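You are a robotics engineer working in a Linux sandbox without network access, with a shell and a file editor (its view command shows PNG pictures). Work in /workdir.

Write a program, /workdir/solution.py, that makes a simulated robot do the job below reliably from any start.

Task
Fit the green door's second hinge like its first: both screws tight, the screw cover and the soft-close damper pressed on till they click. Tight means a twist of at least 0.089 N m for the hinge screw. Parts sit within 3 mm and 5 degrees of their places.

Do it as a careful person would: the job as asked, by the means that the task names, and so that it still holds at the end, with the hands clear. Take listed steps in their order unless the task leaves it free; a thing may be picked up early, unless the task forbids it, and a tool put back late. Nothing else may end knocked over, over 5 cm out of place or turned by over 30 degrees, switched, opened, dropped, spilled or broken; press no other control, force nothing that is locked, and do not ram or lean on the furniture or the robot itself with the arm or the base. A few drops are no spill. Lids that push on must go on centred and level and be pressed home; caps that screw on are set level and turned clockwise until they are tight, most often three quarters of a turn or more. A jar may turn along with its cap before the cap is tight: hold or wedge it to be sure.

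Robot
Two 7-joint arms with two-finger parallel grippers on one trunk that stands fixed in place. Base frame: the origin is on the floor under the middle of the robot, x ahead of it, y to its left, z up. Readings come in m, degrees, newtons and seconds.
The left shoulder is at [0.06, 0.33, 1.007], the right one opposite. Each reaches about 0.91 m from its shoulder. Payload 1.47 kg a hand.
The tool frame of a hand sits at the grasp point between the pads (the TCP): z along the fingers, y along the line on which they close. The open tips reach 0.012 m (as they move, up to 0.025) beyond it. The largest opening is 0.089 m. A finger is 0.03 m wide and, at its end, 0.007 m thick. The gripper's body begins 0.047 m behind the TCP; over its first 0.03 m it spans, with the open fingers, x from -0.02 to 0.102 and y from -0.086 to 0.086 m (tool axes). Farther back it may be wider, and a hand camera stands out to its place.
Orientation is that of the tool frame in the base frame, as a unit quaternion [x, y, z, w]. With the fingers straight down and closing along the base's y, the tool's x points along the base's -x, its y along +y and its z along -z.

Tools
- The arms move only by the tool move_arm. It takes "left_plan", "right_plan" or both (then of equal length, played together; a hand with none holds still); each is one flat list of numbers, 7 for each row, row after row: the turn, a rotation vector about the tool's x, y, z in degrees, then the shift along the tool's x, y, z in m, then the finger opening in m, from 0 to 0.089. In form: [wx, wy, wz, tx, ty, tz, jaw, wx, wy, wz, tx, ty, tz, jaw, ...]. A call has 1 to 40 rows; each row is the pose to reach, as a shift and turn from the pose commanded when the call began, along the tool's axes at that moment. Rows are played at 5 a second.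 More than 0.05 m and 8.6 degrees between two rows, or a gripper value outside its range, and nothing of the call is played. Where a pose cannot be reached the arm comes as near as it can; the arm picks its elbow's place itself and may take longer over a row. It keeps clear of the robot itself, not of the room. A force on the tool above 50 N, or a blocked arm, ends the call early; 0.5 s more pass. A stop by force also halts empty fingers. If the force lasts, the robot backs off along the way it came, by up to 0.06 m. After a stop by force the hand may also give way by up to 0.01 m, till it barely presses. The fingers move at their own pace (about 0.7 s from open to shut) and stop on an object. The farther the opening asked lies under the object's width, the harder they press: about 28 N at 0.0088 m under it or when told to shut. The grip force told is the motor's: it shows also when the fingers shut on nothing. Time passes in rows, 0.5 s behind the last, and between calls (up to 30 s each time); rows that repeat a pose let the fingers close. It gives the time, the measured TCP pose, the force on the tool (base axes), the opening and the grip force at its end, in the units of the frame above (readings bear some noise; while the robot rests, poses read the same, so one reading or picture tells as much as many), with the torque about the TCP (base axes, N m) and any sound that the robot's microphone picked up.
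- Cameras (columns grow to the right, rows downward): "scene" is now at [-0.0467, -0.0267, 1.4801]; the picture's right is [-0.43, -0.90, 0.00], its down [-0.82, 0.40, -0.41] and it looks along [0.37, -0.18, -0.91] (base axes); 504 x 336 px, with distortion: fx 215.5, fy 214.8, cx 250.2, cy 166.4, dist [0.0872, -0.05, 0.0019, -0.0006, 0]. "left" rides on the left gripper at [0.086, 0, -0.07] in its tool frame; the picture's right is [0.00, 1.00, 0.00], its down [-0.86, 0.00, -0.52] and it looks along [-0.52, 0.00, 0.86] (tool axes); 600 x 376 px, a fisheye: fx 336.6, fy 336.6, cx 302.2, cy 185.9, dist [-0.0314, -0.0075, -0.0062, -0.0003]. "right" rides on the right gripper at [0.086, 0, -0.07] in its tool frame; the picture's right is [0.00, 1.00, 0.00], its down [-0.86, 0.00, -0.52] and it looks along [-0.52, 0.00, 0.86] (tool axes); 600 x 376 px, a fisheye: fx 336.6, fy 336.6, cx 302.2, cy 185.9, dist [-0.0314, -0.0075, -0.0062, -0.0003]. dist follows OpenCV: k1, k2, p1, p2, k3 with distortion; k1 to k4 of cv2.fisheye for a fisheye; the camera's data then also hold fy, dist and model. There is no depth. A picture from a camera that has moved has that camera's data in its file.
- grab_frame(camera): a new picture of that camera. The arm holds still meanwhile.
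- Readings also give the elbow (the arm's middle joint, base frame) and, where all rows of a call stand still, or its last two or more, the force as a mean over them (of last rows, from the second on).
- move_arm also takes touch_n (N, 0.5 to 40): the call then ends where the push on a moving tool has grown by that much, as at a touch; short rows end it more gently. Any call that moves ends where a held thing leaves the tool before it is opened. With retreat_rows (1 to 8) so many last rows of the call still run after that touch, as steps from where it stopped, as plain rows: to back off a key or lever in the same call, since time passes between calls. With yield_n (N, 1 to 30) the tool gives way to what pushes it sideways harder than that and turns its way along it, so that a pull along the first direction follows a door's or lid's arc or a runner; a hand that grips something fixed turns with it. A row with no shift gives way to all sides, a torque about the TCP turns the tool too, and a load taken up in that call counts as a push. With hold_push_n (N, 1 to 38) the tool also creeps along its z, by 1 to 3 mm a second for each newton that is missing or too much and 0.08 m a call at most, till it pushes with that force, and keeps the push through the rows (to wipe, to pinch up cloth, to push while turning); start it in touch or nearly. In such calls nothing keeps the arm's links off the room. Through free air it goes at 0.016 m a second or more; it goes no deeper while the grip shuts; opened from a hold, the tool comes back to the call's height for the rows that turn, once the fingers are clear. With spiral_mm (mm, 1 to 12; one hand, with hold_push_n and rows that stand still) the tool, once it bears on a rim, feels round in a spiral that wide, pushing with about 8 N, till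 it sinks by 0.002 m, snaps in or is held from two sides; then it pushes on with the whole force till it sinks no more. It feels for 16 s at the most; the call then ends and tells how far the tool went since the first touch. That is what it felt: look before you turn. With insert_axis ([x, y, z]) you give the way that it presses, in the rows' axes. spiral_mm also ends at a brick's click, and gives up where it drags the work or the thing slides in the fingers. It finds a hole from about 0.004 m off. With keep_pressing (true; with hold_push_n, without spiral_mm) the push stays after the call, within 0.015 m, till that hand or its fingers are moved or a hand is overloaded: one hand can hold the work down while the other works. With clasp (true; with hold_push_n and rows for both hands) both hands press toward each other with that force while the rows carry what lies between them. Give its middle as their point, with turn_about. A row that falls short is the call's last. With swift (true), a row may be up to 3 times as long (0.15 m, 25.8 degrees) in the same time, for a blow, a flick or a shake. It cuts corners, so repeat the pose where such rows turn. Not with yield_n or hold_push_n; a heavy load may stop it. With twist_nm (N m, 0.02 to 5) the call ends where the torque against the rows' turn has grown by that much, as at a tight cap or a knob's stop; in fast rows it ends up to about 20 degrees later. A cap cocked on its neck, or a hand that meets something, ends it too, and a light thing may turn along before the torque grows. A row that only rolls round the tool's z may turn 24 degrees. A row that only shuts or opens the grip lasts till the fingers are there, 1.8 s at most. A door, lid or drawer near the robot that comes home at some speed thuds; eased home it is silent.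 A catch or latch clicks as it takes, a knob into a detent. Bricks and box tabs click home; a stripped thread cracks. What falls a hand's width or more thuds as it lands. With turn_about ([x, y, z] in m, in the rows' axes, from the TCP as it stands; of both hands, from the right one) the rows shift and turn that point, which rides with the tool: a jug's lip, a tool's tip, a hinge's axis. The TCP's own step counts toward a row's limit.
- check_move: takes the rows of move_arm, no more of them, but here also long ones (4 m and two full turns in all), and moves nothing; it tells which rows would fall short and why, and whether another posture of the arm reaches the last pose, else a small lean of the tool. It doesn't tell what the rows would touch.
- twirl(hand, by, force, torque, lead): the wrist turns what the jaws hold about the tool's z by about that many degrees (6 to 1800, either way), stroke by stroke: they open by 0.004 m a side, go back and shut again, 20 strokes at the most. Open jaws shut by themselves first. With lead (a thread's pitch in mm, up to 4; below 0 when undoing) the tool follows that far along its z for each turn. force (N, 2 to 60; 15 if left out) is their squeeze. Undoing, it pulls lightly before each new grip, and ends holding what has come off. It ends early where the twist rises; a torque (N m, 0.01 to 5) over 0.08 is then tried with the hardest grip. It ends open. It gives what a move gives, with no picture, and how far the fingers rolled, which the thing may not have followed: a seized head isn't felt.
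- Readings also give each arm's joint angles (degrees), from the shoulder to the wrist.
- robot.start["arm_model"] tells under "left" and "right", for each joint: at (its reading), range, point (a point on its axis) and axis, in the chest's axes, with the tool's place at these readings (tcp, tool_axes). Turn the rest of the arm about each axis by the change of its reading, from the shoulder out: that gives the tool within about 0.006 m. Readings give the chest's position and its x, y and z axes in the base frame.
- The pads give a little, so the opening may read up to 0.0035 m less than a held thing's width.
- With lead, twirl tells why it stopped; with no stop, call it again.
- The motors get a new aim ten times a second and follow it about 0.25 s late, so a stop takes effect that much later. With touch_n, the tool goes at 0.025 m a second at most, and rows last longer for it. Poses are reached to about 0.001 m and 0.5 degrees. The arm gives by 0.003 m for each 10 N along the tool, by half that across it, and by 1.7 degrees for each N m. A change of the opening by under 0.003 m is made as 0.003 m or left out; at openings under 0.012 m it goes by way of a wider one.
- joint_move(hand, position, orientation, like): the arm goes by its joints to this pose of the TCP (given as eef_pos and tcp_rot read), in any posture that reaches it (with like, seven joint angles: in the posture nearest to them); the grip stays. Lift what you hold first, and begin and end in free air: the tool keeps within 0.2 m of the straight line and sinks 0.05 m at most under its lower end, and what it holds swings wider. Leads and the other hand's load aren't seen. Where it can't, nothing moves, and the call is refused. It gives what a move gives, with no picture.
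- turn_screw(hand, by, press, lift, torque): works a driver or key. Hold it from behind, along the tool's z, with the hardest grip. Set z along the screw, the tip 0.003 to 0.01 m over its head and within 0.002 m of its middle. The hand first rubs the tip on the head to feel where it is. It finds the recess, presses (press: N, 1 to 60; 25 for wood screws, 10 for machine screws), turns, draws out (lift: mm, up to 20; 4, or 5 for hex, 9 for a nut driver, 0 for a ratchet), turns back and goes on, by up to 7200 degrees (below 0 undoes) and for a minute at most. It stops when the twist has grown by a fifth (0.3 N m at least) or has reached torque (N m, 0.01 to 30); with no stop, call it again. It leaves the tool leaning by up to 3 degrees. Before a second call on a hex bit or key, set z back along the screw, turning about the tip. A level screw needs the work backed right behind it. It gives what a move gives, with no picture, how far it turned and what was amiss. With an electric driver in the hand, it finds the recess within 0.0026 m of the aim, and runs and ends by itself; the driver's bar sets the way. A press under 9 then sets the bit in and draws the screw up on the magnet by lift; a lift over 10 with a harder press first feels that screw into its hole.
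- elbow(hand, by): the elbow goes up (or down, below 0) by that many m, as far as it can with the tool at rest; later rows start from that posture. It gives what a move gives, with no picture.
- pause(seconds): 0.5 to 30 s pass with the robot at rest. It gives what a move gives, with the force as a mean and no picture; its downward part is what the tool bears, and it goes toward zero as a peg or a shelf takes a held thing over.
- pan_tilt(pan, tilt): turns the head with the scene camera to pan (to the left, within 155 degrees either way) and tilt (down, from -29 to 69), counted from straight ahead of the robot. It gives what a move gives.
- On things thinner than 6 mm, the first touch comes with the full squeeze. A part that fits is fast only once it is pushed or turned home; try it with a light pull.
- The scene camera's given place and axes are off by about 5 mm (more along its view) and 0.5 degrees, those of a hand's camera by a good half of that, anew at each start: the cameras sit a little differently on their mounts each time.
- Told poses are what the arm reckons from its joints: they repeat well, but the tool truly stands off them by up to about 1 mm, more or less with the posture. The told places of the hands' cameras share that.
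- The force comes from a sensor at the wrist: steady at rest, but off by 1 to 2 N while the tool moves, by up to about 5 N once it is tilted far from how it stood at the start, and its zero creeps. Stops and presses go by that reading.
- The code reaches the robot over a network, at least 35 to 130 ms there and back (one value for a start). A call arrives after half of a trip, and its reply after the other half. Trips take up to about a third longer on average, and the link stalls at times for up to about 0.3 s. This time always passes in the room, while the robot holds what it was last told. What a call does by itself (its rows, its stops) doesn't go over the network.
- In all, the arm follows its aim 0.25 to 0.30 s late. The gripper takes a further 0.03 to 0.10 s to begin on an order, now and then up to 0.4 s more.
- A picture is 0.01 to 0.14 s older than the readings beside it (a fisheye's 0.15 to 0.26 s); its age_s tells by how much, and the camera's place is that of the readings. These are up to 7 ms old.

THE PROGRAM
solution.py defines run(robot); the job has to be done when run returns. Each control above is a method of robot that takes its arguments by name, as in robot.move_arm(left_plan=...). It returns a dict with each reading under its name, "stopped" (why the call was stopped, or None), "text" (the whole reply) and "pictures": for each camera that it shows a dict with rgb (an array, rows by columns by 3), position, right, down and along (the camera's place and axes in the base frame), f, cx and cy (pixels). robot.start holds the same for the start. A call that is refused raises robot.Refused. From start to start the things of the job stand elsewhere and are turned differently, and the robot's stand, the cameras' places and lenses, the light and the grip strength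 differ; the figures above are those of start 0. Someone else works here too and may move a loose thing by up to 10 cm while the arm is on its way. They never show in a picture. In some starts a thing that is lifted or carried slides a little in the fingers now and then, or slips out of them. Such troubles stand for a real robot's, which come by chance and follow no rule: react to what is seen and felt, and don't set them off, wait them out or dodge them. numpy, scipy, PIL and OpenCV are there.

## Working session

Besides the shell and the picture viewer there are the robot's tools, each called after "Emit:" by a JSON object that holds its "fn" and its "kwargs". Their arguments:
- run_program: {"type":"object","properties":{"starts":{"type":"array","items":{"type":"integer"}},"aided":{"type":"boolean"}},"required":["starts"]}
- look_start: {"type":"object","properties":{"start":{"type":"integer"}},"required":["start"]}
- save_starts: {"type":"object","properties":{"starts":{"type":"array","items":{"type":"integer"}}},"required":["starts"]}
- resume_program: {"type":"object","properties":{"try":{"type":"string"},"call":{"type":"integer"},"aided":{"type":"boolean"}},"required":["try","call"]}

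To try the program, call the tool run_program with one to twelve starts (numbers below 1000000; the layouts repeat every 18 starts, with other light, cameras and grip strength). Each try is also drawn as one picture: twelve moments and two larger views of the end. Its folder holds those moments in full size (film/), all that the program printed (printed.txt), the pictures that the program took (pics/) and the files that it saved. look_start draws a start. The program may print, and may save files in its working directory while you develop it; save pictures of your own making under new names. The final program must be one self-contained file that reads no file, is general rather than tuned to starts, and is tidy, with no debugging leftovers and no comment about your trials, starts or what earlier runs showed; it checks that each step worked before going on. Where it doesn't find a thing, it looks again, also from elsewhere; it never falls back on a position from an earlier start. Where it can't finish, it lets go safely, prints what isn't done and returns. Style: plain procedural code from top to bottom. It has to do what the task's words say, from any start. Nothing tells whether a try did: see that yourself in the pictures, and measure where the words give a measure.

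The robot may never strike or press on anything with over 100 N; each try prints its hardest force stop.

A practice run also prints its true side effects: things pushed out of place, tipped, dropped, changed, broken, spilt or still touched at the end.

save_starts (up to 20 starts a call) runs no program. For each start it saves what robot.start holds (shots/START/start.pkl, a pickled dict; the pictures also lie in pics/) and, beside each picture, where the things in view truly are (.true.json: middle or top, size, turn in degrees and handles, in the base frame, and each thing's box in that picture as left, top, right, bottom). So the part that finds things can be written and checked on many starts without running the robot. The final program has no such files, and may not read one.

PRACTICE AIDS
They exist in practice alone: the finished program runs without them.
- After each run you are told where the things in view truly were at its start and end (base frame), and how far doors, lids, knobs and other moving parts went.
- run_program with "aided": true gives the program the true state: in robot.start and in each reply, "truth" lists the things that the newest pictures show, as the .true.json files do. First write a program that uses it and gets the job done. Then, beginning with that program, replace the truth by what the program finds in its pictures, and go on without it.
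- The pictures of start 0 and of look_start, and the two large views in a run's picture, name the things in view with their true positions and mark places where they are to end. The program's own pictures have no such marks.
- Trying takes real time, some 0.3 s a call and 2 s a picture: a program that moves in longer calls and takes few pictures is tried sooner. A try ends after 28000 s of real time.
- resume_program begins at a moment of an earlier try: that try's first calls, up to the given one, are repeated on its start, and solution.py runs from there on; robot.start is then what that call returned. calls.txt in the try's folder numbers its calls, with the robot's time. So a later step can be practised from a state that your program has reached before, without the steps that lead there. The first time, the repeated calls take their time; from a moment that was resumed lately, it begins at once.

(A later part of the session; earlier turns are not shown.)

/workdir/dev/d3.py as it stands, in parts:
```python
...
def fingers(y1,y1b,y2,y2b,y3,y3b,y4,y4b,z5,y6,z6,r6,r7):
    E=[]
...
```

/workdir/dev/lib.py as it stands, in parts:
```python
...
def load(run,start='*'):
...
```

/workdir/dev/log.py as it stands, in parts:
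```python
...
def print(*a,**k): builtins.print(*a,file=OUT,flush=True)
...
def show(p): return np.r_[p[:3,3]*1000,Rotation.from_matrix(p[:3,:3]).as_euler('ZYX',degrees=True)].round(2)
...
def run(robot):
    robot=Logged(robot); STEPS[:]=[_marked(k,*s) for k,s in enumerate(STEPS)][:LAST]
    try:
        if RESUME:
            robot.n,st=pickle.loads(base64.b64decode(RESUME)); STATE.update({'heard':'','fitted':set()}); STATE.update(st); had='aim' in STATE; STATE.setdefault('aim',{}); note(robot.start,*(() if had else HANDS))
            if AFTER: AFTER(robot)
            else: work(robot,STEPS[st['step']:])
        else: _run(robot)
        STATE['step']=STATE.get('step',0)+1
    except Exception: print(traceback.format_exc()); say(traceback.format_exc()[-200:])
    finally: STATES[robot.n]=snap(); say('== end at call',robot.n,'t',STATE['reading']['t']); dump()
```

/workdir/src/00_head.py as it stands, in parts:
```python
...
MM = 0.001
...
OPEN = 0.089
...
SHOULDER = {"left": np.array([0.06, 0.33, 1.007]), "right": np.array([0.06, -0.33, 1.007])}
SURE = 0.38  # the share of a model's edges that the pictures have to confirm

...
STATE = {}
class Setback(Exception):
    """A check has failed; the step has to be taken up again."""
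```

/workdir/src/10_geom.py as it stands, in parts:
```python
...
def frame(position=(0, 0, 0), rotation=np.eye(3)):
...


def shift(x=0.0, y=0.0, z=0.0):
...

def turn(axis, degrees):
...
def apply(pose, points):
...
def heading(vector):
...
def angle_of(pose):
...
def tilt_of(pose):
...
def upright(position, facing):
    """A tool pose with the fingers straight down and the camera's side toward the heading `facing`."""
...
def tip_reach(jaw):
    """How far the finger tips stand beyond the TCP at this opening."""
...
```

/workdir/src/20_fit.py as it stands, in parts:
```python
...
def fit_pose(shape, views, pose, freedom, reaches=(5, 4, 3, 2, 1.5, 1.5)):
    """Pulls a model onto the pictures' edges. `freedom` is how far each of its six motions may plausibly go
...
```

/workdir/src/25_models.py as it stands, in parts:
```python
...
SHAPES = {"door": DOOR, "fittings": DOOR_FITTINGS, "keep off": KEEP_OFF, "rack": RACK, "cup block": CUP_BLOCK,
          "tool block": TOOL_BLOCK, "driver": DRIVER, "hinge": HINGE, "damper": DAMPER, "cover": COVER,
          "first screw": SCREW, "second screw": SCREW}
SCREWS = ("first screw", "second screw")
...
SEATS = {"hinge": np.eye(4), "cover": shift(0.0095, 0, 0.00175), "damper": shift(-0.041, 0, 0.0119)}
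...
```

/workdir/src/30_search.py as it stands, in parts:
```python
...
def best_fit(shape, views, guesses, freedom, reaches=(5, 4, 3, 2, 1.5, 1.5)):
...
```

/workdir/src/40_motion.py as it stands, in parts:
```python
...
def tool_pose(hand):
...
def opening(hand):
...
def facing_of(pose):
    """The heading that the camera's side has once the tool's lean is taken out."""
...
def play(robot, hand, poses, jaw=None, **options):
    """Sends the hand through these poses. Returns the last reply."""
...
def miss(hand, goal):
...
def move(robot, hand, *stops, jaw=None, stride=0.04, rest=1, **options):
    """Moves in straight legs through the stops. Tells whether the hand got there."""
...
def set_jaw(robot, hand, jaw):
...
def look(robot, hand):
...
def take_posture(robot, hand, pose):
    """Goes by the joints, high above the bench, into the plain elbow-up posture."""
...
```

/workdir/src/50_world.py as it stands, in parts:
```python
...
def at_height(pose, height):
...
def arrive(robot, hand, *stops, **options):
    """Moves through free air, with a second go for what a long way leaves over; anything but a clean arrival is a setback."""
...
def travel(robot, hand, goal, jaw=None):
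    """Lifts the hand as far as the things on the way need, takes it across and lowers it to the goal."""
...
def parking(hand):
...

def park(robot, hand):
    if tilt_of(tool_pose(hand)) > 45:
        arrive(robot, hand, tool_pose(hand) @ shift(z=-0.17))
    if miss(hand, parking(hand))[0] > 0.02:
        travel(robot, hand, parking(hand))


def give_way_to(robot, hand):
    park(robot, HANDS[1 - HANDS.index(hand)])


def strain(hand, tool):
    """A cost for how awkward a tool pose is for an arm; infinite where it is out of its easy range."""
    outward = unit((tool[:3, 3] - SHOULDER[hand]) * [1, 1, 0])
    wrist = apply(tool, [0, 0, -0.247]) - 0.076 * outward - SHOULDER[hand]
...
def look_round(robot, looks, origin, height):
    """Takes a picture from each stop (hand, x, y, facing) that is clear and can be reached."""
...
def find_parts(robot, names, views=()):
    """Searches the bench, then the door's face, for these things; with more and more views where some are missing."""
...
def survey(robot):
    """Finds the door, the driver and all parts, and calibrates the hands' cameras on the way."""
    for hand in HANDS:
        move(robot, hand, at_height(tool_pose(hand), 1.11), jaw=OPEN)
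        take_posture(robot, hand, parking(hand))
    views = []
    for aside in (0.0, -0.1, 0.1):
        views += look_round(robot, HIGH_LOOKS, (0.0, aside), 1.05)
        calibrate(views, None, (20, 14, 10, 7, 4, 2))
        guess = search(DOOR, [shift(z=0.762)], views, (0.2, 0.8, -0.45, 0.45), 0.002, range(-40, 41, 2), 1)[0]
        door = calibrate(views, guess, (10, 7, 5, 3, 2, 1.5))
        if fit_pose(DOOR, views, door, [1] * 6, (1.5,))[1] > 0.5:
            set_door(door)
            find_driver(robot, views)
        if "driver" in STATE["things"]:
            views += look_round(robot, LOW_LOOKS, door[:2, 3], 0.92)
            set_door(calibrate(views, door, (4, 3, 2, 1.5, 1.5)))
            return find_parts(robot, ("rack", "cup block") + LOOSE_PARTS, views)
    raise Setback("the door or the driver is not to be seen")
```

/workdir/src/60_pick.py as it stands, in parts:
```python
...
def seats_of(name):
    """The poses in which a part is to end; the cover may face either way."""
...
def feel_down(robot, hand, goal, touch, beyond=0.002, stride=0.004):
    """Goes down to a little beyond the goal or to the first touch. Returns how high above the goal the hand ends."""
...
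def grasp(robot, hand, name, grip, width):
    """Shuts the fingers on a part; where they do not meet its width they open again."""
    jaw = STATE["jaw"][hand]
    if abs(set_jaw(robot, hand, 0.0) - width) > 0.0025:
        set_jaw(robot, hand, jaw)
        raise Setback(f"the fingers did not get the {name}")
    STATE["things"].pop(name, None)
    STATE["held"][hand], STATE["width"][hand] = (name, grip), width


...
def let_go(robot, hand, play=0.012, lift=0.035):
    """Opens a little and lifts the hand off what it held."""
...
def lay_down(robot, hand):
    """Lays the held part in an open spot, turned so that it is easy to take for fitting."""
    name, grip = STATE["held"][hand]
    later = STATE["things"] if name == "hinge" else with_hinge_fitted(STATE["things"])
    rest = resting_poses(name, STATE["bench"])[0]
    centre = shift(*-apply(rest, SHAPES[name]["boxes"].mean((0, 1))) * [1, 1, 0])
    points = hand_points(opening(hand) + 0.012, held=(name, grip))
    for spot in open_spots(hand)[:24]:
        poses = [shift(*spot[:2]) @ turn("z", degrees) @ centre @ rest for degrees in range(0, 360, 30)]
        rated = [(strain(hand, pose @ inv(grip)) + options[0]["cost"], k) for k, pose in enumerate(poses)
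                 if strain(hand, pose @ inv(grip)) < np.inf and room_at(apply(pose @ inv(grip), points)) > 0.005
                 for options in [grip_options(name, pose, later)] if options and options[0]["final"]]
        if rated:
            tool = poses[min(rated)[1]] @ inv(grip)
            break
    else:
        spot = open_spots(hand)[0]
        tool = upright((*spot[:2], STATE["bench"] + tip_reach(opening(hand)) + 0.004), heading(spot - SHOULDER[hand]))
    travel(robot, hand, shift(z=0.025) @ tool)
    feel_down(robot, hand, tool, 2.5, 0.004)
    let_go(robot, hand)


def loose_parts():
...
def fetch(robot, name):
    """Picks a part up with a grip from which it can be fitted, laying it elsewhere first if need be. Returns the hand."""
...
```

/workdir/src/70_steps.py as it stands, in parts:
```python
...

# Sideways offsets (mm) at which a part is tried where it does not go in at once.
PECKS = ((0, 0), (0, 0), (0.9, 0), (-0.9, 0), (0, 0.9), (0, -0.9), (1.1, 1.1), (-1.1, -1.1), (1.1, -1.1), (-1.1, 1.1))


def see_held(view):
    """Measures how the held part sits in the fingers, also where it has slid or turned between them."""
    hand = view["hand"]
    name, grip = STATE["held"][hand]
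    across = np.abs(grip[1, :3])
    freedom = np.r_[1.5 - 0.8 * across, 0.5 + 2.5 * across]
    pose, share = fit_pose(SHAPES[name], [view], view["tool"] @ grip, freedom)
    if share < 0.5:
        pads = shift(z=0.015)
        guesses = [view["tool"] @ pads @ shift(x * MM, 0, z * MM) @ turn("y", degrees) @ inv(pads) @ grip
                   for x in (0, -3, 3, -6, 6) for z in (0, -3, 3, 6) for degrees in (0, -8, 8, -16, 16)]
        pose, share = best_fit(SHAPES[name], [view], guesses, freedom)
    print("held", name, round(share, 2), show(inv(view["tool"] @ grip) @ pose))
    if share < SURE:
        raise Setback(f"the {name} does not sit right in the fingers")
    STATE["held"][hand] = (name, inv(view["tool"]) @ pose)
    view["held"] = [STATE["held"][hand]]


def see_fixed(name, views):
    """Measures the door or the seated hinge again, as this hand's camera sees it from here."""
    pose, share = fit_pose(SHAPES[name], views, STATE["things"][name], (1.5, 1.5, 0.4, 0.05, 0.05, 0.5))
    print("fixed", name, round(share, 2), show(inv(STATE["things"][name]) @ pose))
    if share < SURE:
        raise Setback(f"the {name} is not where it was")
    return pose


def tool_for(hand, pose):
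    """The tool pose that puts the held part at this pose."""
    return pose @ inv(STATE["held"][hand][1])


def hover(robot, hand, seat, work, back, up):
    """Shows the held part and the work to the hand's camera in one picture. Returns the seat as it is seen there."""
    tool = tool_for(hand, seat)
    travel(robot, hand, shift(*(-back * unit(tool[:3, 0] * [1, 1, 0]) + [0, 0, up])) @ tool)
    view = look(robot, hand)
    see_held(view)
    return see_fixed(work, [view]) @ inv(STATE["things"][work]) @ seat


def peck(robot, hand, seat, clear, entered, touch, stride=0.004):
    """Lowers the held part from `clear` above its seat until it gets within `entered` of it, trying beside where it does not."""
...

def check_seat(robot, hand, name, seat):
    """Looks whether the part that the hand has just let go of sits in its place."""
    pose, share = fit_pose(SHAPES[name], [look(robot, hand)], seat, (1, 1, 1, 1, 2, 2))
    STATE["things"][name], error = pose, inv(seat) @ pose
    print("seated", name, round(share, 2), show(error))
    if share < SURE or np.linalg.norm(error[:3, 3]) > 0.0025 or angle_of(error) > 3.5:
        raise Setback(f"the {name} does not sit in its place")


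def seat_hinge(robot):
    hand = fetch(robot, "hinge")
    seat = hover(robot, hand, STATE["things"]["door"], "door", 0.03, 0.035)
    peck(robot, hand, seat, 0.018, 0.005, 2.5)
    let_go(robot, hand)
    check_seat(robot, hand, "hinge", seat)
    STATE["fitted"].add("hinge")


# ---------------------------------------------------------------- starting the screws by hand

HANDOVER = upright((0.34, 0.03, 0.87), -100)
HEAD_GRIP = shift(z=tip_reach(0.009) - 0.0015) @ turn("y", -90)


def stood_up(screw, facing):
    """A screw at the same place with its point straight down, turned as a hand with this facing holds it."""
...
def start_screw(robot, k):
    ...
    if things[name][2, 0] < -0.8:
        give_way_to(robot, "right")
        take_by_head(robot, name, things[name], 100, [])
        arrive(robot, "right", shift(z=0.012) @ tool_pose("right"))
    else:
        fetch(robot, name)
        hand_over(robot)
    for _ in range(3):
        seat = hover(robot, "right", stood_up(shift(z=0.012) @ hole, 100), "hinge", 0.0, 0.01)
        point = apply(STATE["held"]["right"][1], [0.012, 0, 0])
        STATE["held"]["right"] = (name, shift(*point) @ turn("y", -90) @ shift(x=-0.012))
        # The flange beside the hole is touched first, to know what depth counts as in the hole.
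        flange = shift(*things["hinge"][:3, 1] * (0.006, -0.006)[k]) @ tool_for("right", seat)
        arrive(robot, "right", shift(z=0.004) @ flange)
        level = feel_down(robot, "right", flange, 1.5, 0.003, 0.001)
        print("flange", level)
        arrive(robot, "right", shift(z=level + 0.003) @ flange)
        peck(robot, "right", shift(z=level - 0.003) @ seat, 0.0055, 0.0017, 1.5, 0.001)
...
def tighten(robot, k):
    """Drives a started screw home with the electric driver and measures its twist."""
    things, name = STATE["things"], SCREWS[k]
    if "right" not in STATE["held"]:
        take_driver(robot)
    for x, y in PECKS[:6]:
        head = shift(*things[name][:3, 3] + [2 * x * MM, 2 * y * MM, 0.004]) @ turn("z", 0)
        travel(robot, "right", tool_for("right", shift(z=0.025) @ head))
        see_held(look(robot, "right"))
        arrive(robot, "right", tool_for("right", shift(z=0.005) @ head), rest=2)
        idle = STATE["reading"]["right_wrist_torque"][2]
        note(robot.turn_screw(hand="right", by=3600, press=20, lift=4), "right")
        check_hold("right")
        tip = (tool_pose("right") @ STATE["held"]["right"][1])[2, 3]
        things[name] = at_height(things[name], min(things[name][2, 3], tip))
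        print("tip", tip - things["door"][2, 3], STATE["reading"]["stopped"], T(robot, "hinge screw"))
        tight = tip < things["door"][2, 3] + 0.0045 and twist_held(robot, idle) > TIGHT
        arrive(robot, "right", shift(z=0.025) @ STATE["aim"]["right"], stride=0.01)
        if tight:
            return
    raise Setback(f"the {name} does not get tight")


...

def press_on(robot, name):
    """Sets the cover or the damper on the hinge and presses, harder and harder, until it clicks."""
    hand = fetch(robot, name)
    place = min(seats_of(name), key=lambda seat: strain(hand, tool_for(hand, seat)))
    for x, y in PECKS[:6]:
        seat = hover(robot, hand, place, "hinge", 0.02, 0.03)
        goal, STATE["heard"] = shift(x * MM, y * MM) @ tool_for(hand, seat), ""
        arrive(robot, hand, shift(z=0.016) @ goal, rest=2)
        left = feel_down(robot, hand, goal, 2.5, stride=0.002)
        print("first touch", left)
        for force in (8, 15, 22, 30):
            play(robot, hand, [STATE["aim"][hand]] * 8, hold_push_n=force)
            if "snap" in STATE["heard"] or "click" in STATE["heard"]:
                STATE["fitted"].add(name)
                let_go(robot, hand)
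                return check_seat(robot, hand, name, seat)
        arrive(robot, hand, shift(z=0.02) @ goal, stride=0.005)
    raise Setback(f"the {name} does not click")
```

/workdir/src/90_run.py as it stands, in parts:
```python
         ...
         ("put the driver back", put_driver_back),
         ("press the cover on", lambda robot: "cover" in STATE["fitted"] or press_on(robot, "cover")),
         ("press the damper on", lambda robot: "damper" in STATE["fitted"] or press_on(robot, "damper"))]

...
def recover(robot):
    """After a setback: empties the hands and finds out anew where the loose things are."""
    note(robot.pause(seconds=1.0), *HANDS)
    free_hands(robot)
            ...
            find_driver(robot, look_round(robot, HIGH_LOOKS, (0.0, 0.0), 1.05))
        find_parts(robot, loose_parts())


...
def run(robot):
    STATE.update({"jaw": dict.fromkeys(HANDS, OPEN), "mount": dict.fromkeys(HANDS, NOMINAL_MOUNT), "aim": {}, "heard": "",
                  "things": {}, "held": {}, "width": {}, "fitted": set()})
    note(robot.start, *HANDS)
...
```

```bash
cd /workdir; cat > dev/ed.py <<'E'
def sub(p,*pairs):
    p='/workdir/src/'+p; s=open(p).read()
    for a,b in pairs:
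        assert s.count(a)==1,(p,a,s.count(a)); s=s.replace(a,b)
    open(p,'w').write(s)
def cut(p,a,b,new):
    p='/workdir/src/'+p; s=open(p).read(); i=s.index(a); j=s.index(b,i) if b else len(s); open(p,'w').write(s[:i]+new+s[j:])
E
cd dev; python3 - <<'E'
from ed import *
cut('50_world.py','def park(','def give_way_to','''def park(robot, hand):
    """Takes an empty hand up and out to the side, into the plain posture."""
    if tilt_of(tool_pose(hand)) > 45:
        arrive(robot, hand, tool_pose(hand) @ shift(z=-0.17))
    if miss(hand, parking(hand))[0] > 0.02:
        move(robot, hand, at_height(tool_pose(hand), 1.11), rest=0)
        try:
            take_posture(robot, hand, parking(hand))
        except robot.Refused as refusal:
            print(refusal)
            travel(robot, hand, parking(hand))


''')
sub('50_world.py',('''        move(robot, hand, at_height(tool_pose(hand), 1.11), jaw=OPEN)
        take_posture(robot, hand, parking(hand))
''','''        park(robot, hand)
'''))
sub('60_pick.py',('''    STATE["things"].pop(name, None)
    STATE["held"][hand], STATE["width"][hand] = (name, grip), width
''','''    across, pads = grip[:3, np.abs(grip[1, :3]).argmax()], shift(z=0.02)
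    squared = frame(rotation=Rotation.align_vectors([[0, np.sign(across[1]), 0]], [across])[0].as_matrix())
    STATE["things"].pop(name, None)
    STATE["held"][hand], STATE["width"][hand] = (name, pads @ squared @ inv(pads) @ grip), width
'''),
('''"""Shuts the fingers on a part; where they do not meet its width they open again."""''','''"""Shuts the fingers on a part, which turns it square to the pads. Where they do not meet its width they open again."""'''),
('''    travel(robot, hand, shift(z=0.025) @ tool)
    feel_down(robot, hand, tool, 2.5, 0.004)
''','''    tool = shift(z=STATE["bench"] - apply(tool, points)[:, 2].min()) @ tool
    travel(robot, hand, shift(z=0.016) @ tool)
    feel_down(robot, hand, tool, 2.5, 0.003, 0.002)
'''),
('''STATE["bench"] + tip_reach(opening(hand)) + 0.004), heading''','''1.0), heading'''))
cut('70_steps.py','# Sideways offsets','def tool_for','''# Sideways offsets (mm) at which a part is tried where it does not go in at once.
PECKS = [(0, 0)] + [(radius * np.cos(np.radians(a)), radius * np.sin(np.radians(a)))
                    for radius, angles in ((0.7, (180, 300, 60, 240, 0, 120)), (1.4, (90, 270, 210, 30, 330, 150))) for a in angles]


def see_held(view):
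    """Measures how the held part sits in the fingers, also where it has slid or turned between them."""
    hand = view["hand"]
    name, grip = STATE["held"][hand]
    across, pads = np.abs(grip[1, :3]), shift(z=0.015)
    pose, share = fit_pose(SHAPES[name], [view], view["tool"] @ grip, np.r_[1.2 - 0.5 * across, 0.4 + 0.3 * across])
    if share < 0.6:
        guesses = [view["tool"] @ pads @ shift(x * MM, 0, z * MM) @ turn("y", degrees) @ inv(pads) @ grip
                   for x in (0, -3, 3, -6, 6) for z in (0, -3, 3, 6) for degrees in (0, -8, 8, -16, 16)]
        slid = best_fit(SHAPES[name], [view], guesses, np.r_[1.5 - 0.8 * across, 0.5 + 2.5 * across])
        print("   slid?", round(share, 2), round(slid[1], 2), show(inv(view["tool"] @ grip) @ slid[0]))
        if slid[1] > share + (0.2 if name in SCREWS else 0.1):
            pose, share = slid
    print("held", name, round(share, 2), show(inv(view["tool"] @ grip) @ pose))
    if share < LIKELY:
        raise Setback(f"the {name} does not sit right in the fingers")
    STATE["held"][hand] = (name, inv(view["tool"]) @ pose)
    view["held"] = [STATE["held"][hand]]


def see_fixed(name, view):
    """Measures the door, the driver's block or the seated hinge again, as this hand's camera sees it from here.
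    Until a screw is tight, the weight of the hinge's arm may tip it in its bore."""
    known, rim = STATE["things"][name], shift(x=-0.018)
    loose = name == "hinge" and not STATE["tight"]
    guesses = [known @ rim @ turn("y", -degrees) @ inv(rim) for degrees in ((0, 2, 4, 6) if loose else (0,))]
    pose, share = best_fit(SHAPES[name], [view], guesses, (1.5, 1.5, 0.4, 0.05, 1.0 if loose else 0.05, 0.7))
    print("fixed", name, round(share, 2), show(inv(known) @ pose))
    if share < LIKELY:
        raise Setback(f"the {name} is not where it should be")
    return pose


''')
sub('00_head.py',('''SURE = 0.38  # the share of a model's edges that the pictures have to confirm''','''# The share of a model's edges that the pictures have to confirm: for a thing that is searched for, and for one whose place is known.
SURE, LIKELY = 0.38, 0.3'''))
sub('70_steps.py',('see_fixed(work, [view])','see_fixed(work, view)'),
('''    if share < SURE:
        raise Setback(f"the head of''','''    if share < LIKELY:
        raise Setback(f"the head of'''),
('''        seat = hover(robot, "right", stood_up(shift(z=0.012) @ hole, 100), "hinge", 0.0, 0.01)
''','''        seat = hover(robot, "right", stood_up(shift(z=0.012) @ hole, 100), "hinge", 0.0, 0.012)
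        seat = stood_up(shift(*apply(seat, [0.012, 0, 0]) + [0, 0, 0.012]), 100)
'''),
('''        if tight:
            return
''','''        if tight:
            return STATE["tight"].add(name)
'''))
cut('70_steps.py','def check_seat(','# ---------------------------------------------------------------- starting','''def seat_hinge(robot):
    things, hand = STATE["things"], fetch(robot, "hinge")
    seat = hover(robot, hand, things["door"], "door", 0.03, 0.035)
    peck(robot, hand, seat, 0.016, 0.005, 2.5)
    let_go(robot, hand)
    things["hinge"] = seat
    error = inv(seat) @ see_fixed("hinge", look(robot, hand))
    if np.linalg.norm(error[:2, 3]) > 0.002 or error[2, 3] > 0.003 or abs(heading(error[:3, 0])) > 2:
        raise Setback("the hinge does not sit right in its bore")
    things["hinge"] = things["door"]
    STATE["fitted"].add("hinge")


''')
cut('70_steps.py','def press_on(',None,'''def clicks(robot, hand, forces):
    """Presses down harder and harder until something has clicked."""
    for force in forces:
        if "snap" not in STATE["heard"] and "click" not in STATE["heard"]:
            play(robot, hand, [STATE["aim"][hand]] * 8, hold_push_n=force)
    return "snap" in STATE["heard"] or "click" in STATE["heard"]


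def press_with_tips(robot, hand, name, seat):
    """Presses on a part from above with the shut fingers. Tells whether it clicked."""
    top = upright(apply(seat, [0, 0, SHAPES[name]["boxes"][0, 1, 2] + tip_reach(0.0)]), facing_of(tool_pose(hand)))
    set_jaw(robot, hand, 0.0)
    arrive(robot, hand, shift(z=0.012) @ top)
    feel_down(robot, hand, top, 2.5, stride=0.002)
    clicked = clicks(robot, hand, (12, 22, 32))
    arrive(robot, hand, shift(z=0.03) @ top, stride=0.01)
    return clicked


def press_on(robot, name):
    """Sets the cover or the damper on the hinge, feels it into place and presses until it clicks."""
    hand = fetch(robot, name)
    place = min(seats_of(name), key=lambda seat: strain(hand, tool_for(hand, seat)))
    for x in (0, -1.2, 1.2, 0):
        seat = hover(robot, hand, place, "hinge", 0.02, 0.03)
        goal, STATE["heard"] = tool_for(hand, seat @ shift(x=x * MM)), ""
        arrive(robot, hand, shift(z=0.015) @ goal, rest=2)
        if feel_down(robot, hand, goal, 2.5, stride=0.002) > 0.0028:
            print("first touch", tool_pose(hand)[2, 3] - goal[2, 3])
            play(robot, hand, [STATE["aim"][hand]] * 5, hold_push_n=10, spiral_mm=3, insert_axis=(-goal[2, :3]).tolist())
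        print("rests", tool_pose(hand)[2, 3] - goal[2, 3])
        if tool_pose(hand)[2, 3] < goal[2, 3] + 0.0036:
            clicked = clicks(robot, hand, (10, 16, 22))
            let_go(robot, hand)
            if clicked or press_with_tips(robot, hand, name, seat):
                STATE["things"][name] = place
                return STATE["fitted"].add(name)
            break
        arrive(robot, hand, shift(z=0.02) @ goal, stride=0.005)
    raise Setback(f"the {name} does not click")


def look_over(robot):
    """Looks from two sides whether the hinge, the cover and the damper sit in their places."""
    things = STATE["things"]
    views = look_round(robot, (("right", -0.03, -0.02, 60), ("right", -0.06, 0.0, -10)), things["door"][:2, 3], 0.87)
    for name in SEATS:
        pose, share = fit_pose(SHAPES[name], views, things[name], (1.5, 1.5, 1.5, 1, 1, 2))
        error = inv(things[name]) @ pose
        print("final", name, round(share, 2), show(error))
        if share < LIKELY or np.linalg.norm(error[:3, 3]) > 0.003 or angle_of(error) > 5:
            raise Setback(f"the {name} is not seen in its place")

''')
sub('90_run.py',('''lambda robot: "cover" in STATE["fitted"] or press_on(robot, "cover")''','''lambda robot: press_on(robot, "cover")'''),
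('''lambda robot: "damper" in STATE["fitted"] or press_on(robot, "damper"))]''','''lambda robot: press_on(robot, "damper")),
         ("look the hinge over", look_over)]'''),
('"fitted": set()}','"fitted": set(), "tight": set()}'),
('''        find_parts(robot, loose_parts())''','''        if loose_parts():
            find_parts(robot, loose_parts())'''))
E
sed -i "s/{'heard':'','fitted':set()}/{'heard':'','fitted':set(),'tight':set()}/" log.py
cat > r5.py <<'E'
from lib import *
import builtins
V={v['call']:v for v in load(36,2)}
for c in (82,119,145):
    v=V[c]; STATE.update(v['state']); STATE['tight']=set(); STATE['things']['hinge']=STATE['things']['door']; v['held']=[STATE['held']['right']]; see_held(v); see_fixed('hinge',v)
V={v['call']:v for v in load(36,1)}
for c in (54,114,143,174,186):
    v=V[c]; STATE.update(v['state']); v['held']=[STATE['held'][v['hand']]]
    if c==54:
        n,grip=STATE['held'][v['hand']]; print(show(grip))
        across, pads = grip[:3, np.abs(grip[1, :3]).argmax()], shift(z=0.02)
        squared = frame(rotation=Rotation.align_vectors([[0, np.sign(across[1]), 0]], [across])[0].as_matrix()); STATE['held'][v['hand']]=(n,pads@squared@inv(pads)@grip)
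    see_held(v)
V={v['call']:v for v in load(36,0)}
for c in (192,203,213):
    v=V[c]; STATE.update(v['state']); v['held']=[STATE['held'][v['hand']]]; see_held(v)
E
python3 r5.py
```

```text
held first screw 0.63 [ 0.07 -0.06 -0.21 -0.03 -0.06  0.  ]
fixed hinge 0.62 [ 0.02  0.93 -0.14 -0.06 -0.31 -0.  ]
   slid? 0.57 0.62 [-0.91  0.06 -0.91  0.01 -7.82 -0.  ]
held second screw 0.57 [ 0.24  0.02 -0.33 -0.01 -0.04  0.  ]
fixed hinge 0.68 [-0.5  -0.45  0.95 -0.72 -5.22  0.06]
   slid? 0.47 0.55 [ 5.88 -0.42  4.74 -0.07  7.75 -0.01]
held second screw 0.47 [-0.04 -0.39  0.07 -0.05 -0.01  0.  ]
fixed hinge 0.67 [-0.78 -0.08  0.93 -0.62 -5.3   0.05]
[  41.29    0.29   22.9     2.27   17.86 -172.64]
   slid? 0.53 0.55 [1.74 0.69 1.06 0.02 0.94 0.09]
held hinge 0.53 [ 1.35  0.62  0.68 -0.07  1.08  0.03]
   slid? 0.44 0.53 [ 5.12  0.27 -4.9  -0.01 -8.03  0.  ]
held first screw 0.44 [-0.21  0.01 -0.19  0.   -0.01  0.  ]
   slid? 0.47 0.53 [ 2.01  0.13 -2.19 -0.01 -8.25  0.  ]
held first screw 0.47 [-0.16 -0.06 -0.18 -0.01  0.01  0.  ]
   slid? 0.41 0.52 [ 2.13  0.17 -2.06 -0.   -8.09  0.  ]
held first screw 0.41 [-0.22 -0.03 -0.24 -0.   -0.01  0.  ]
   slid? 0.56 0.59 [-3.06 -0.06 -1.23 -0.02  7.46 -0.  ]
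held first screw 0.56 [-0.28 -0.07  0.25 -0.01  0.08  0.  ]
   slid? 0.58 0.74 [-3.14  0.   -2.9   0.05  3.23  0.05]
held cover 0.74 [-3.14  0.   -2.9   0.05  3.23  0.05]
   slid? 0.31 0.73 [-6.19  0.01  1.66  0.08  5.97  0.08]
held cover 0.73 [-6.19  0.01  1.66  0.08  5.97  0.08]
   slid? 0.49 0.74 [ 0.52 -0.    2.09  0.01  3.91  0.02]
held cover 0.74 [ 0.52 -0.    2.09  0.01  3.91  0.02]
```

```bash
cd /workdir && wc -l src/*.py && ls dev
```

```text
   23 src/00_head.py
  149 src/10_geom.py
  151 src/20_fit.py
   85 src/25_models.py
  163 src/30_search.py
  111 src/40_motion.py
  222 src/50_world.py
  199 src/60_pick.py
  297 src/70_steps.py
   67 src/90_run.py
 1467 total
ba1.py
ba2.py
base.py
build.sh
c.py
cal.pkl
crop.py
d1.py
d2.py
d3.py
dots.pkl
e1.py
ed.py
ex1.py
ex2.py
ex3.py
ex4.py
ex5.py
ex6.py
ex7.py
f1.py
f2.py
g1.py
g10.py
g2.py
g3.py
g4.py
g5.py
g6.py
g7.py
g8.py
g9.py
geo.py
h1.py
kin.py
lib.py
lm.py
log.py
m1.py
m2.py
m3.py
m4.py
mk.py
mont.py
o1.py
o2.py
p.py
q1.py
q2.py
q3.py
q4.py
r1.py
r2.py
r3.py
r4.py
r5.py
t.py
tr.sh
v.py
world.pkl
x003_cam.npy
x003_tool.npy
x004.npy
```

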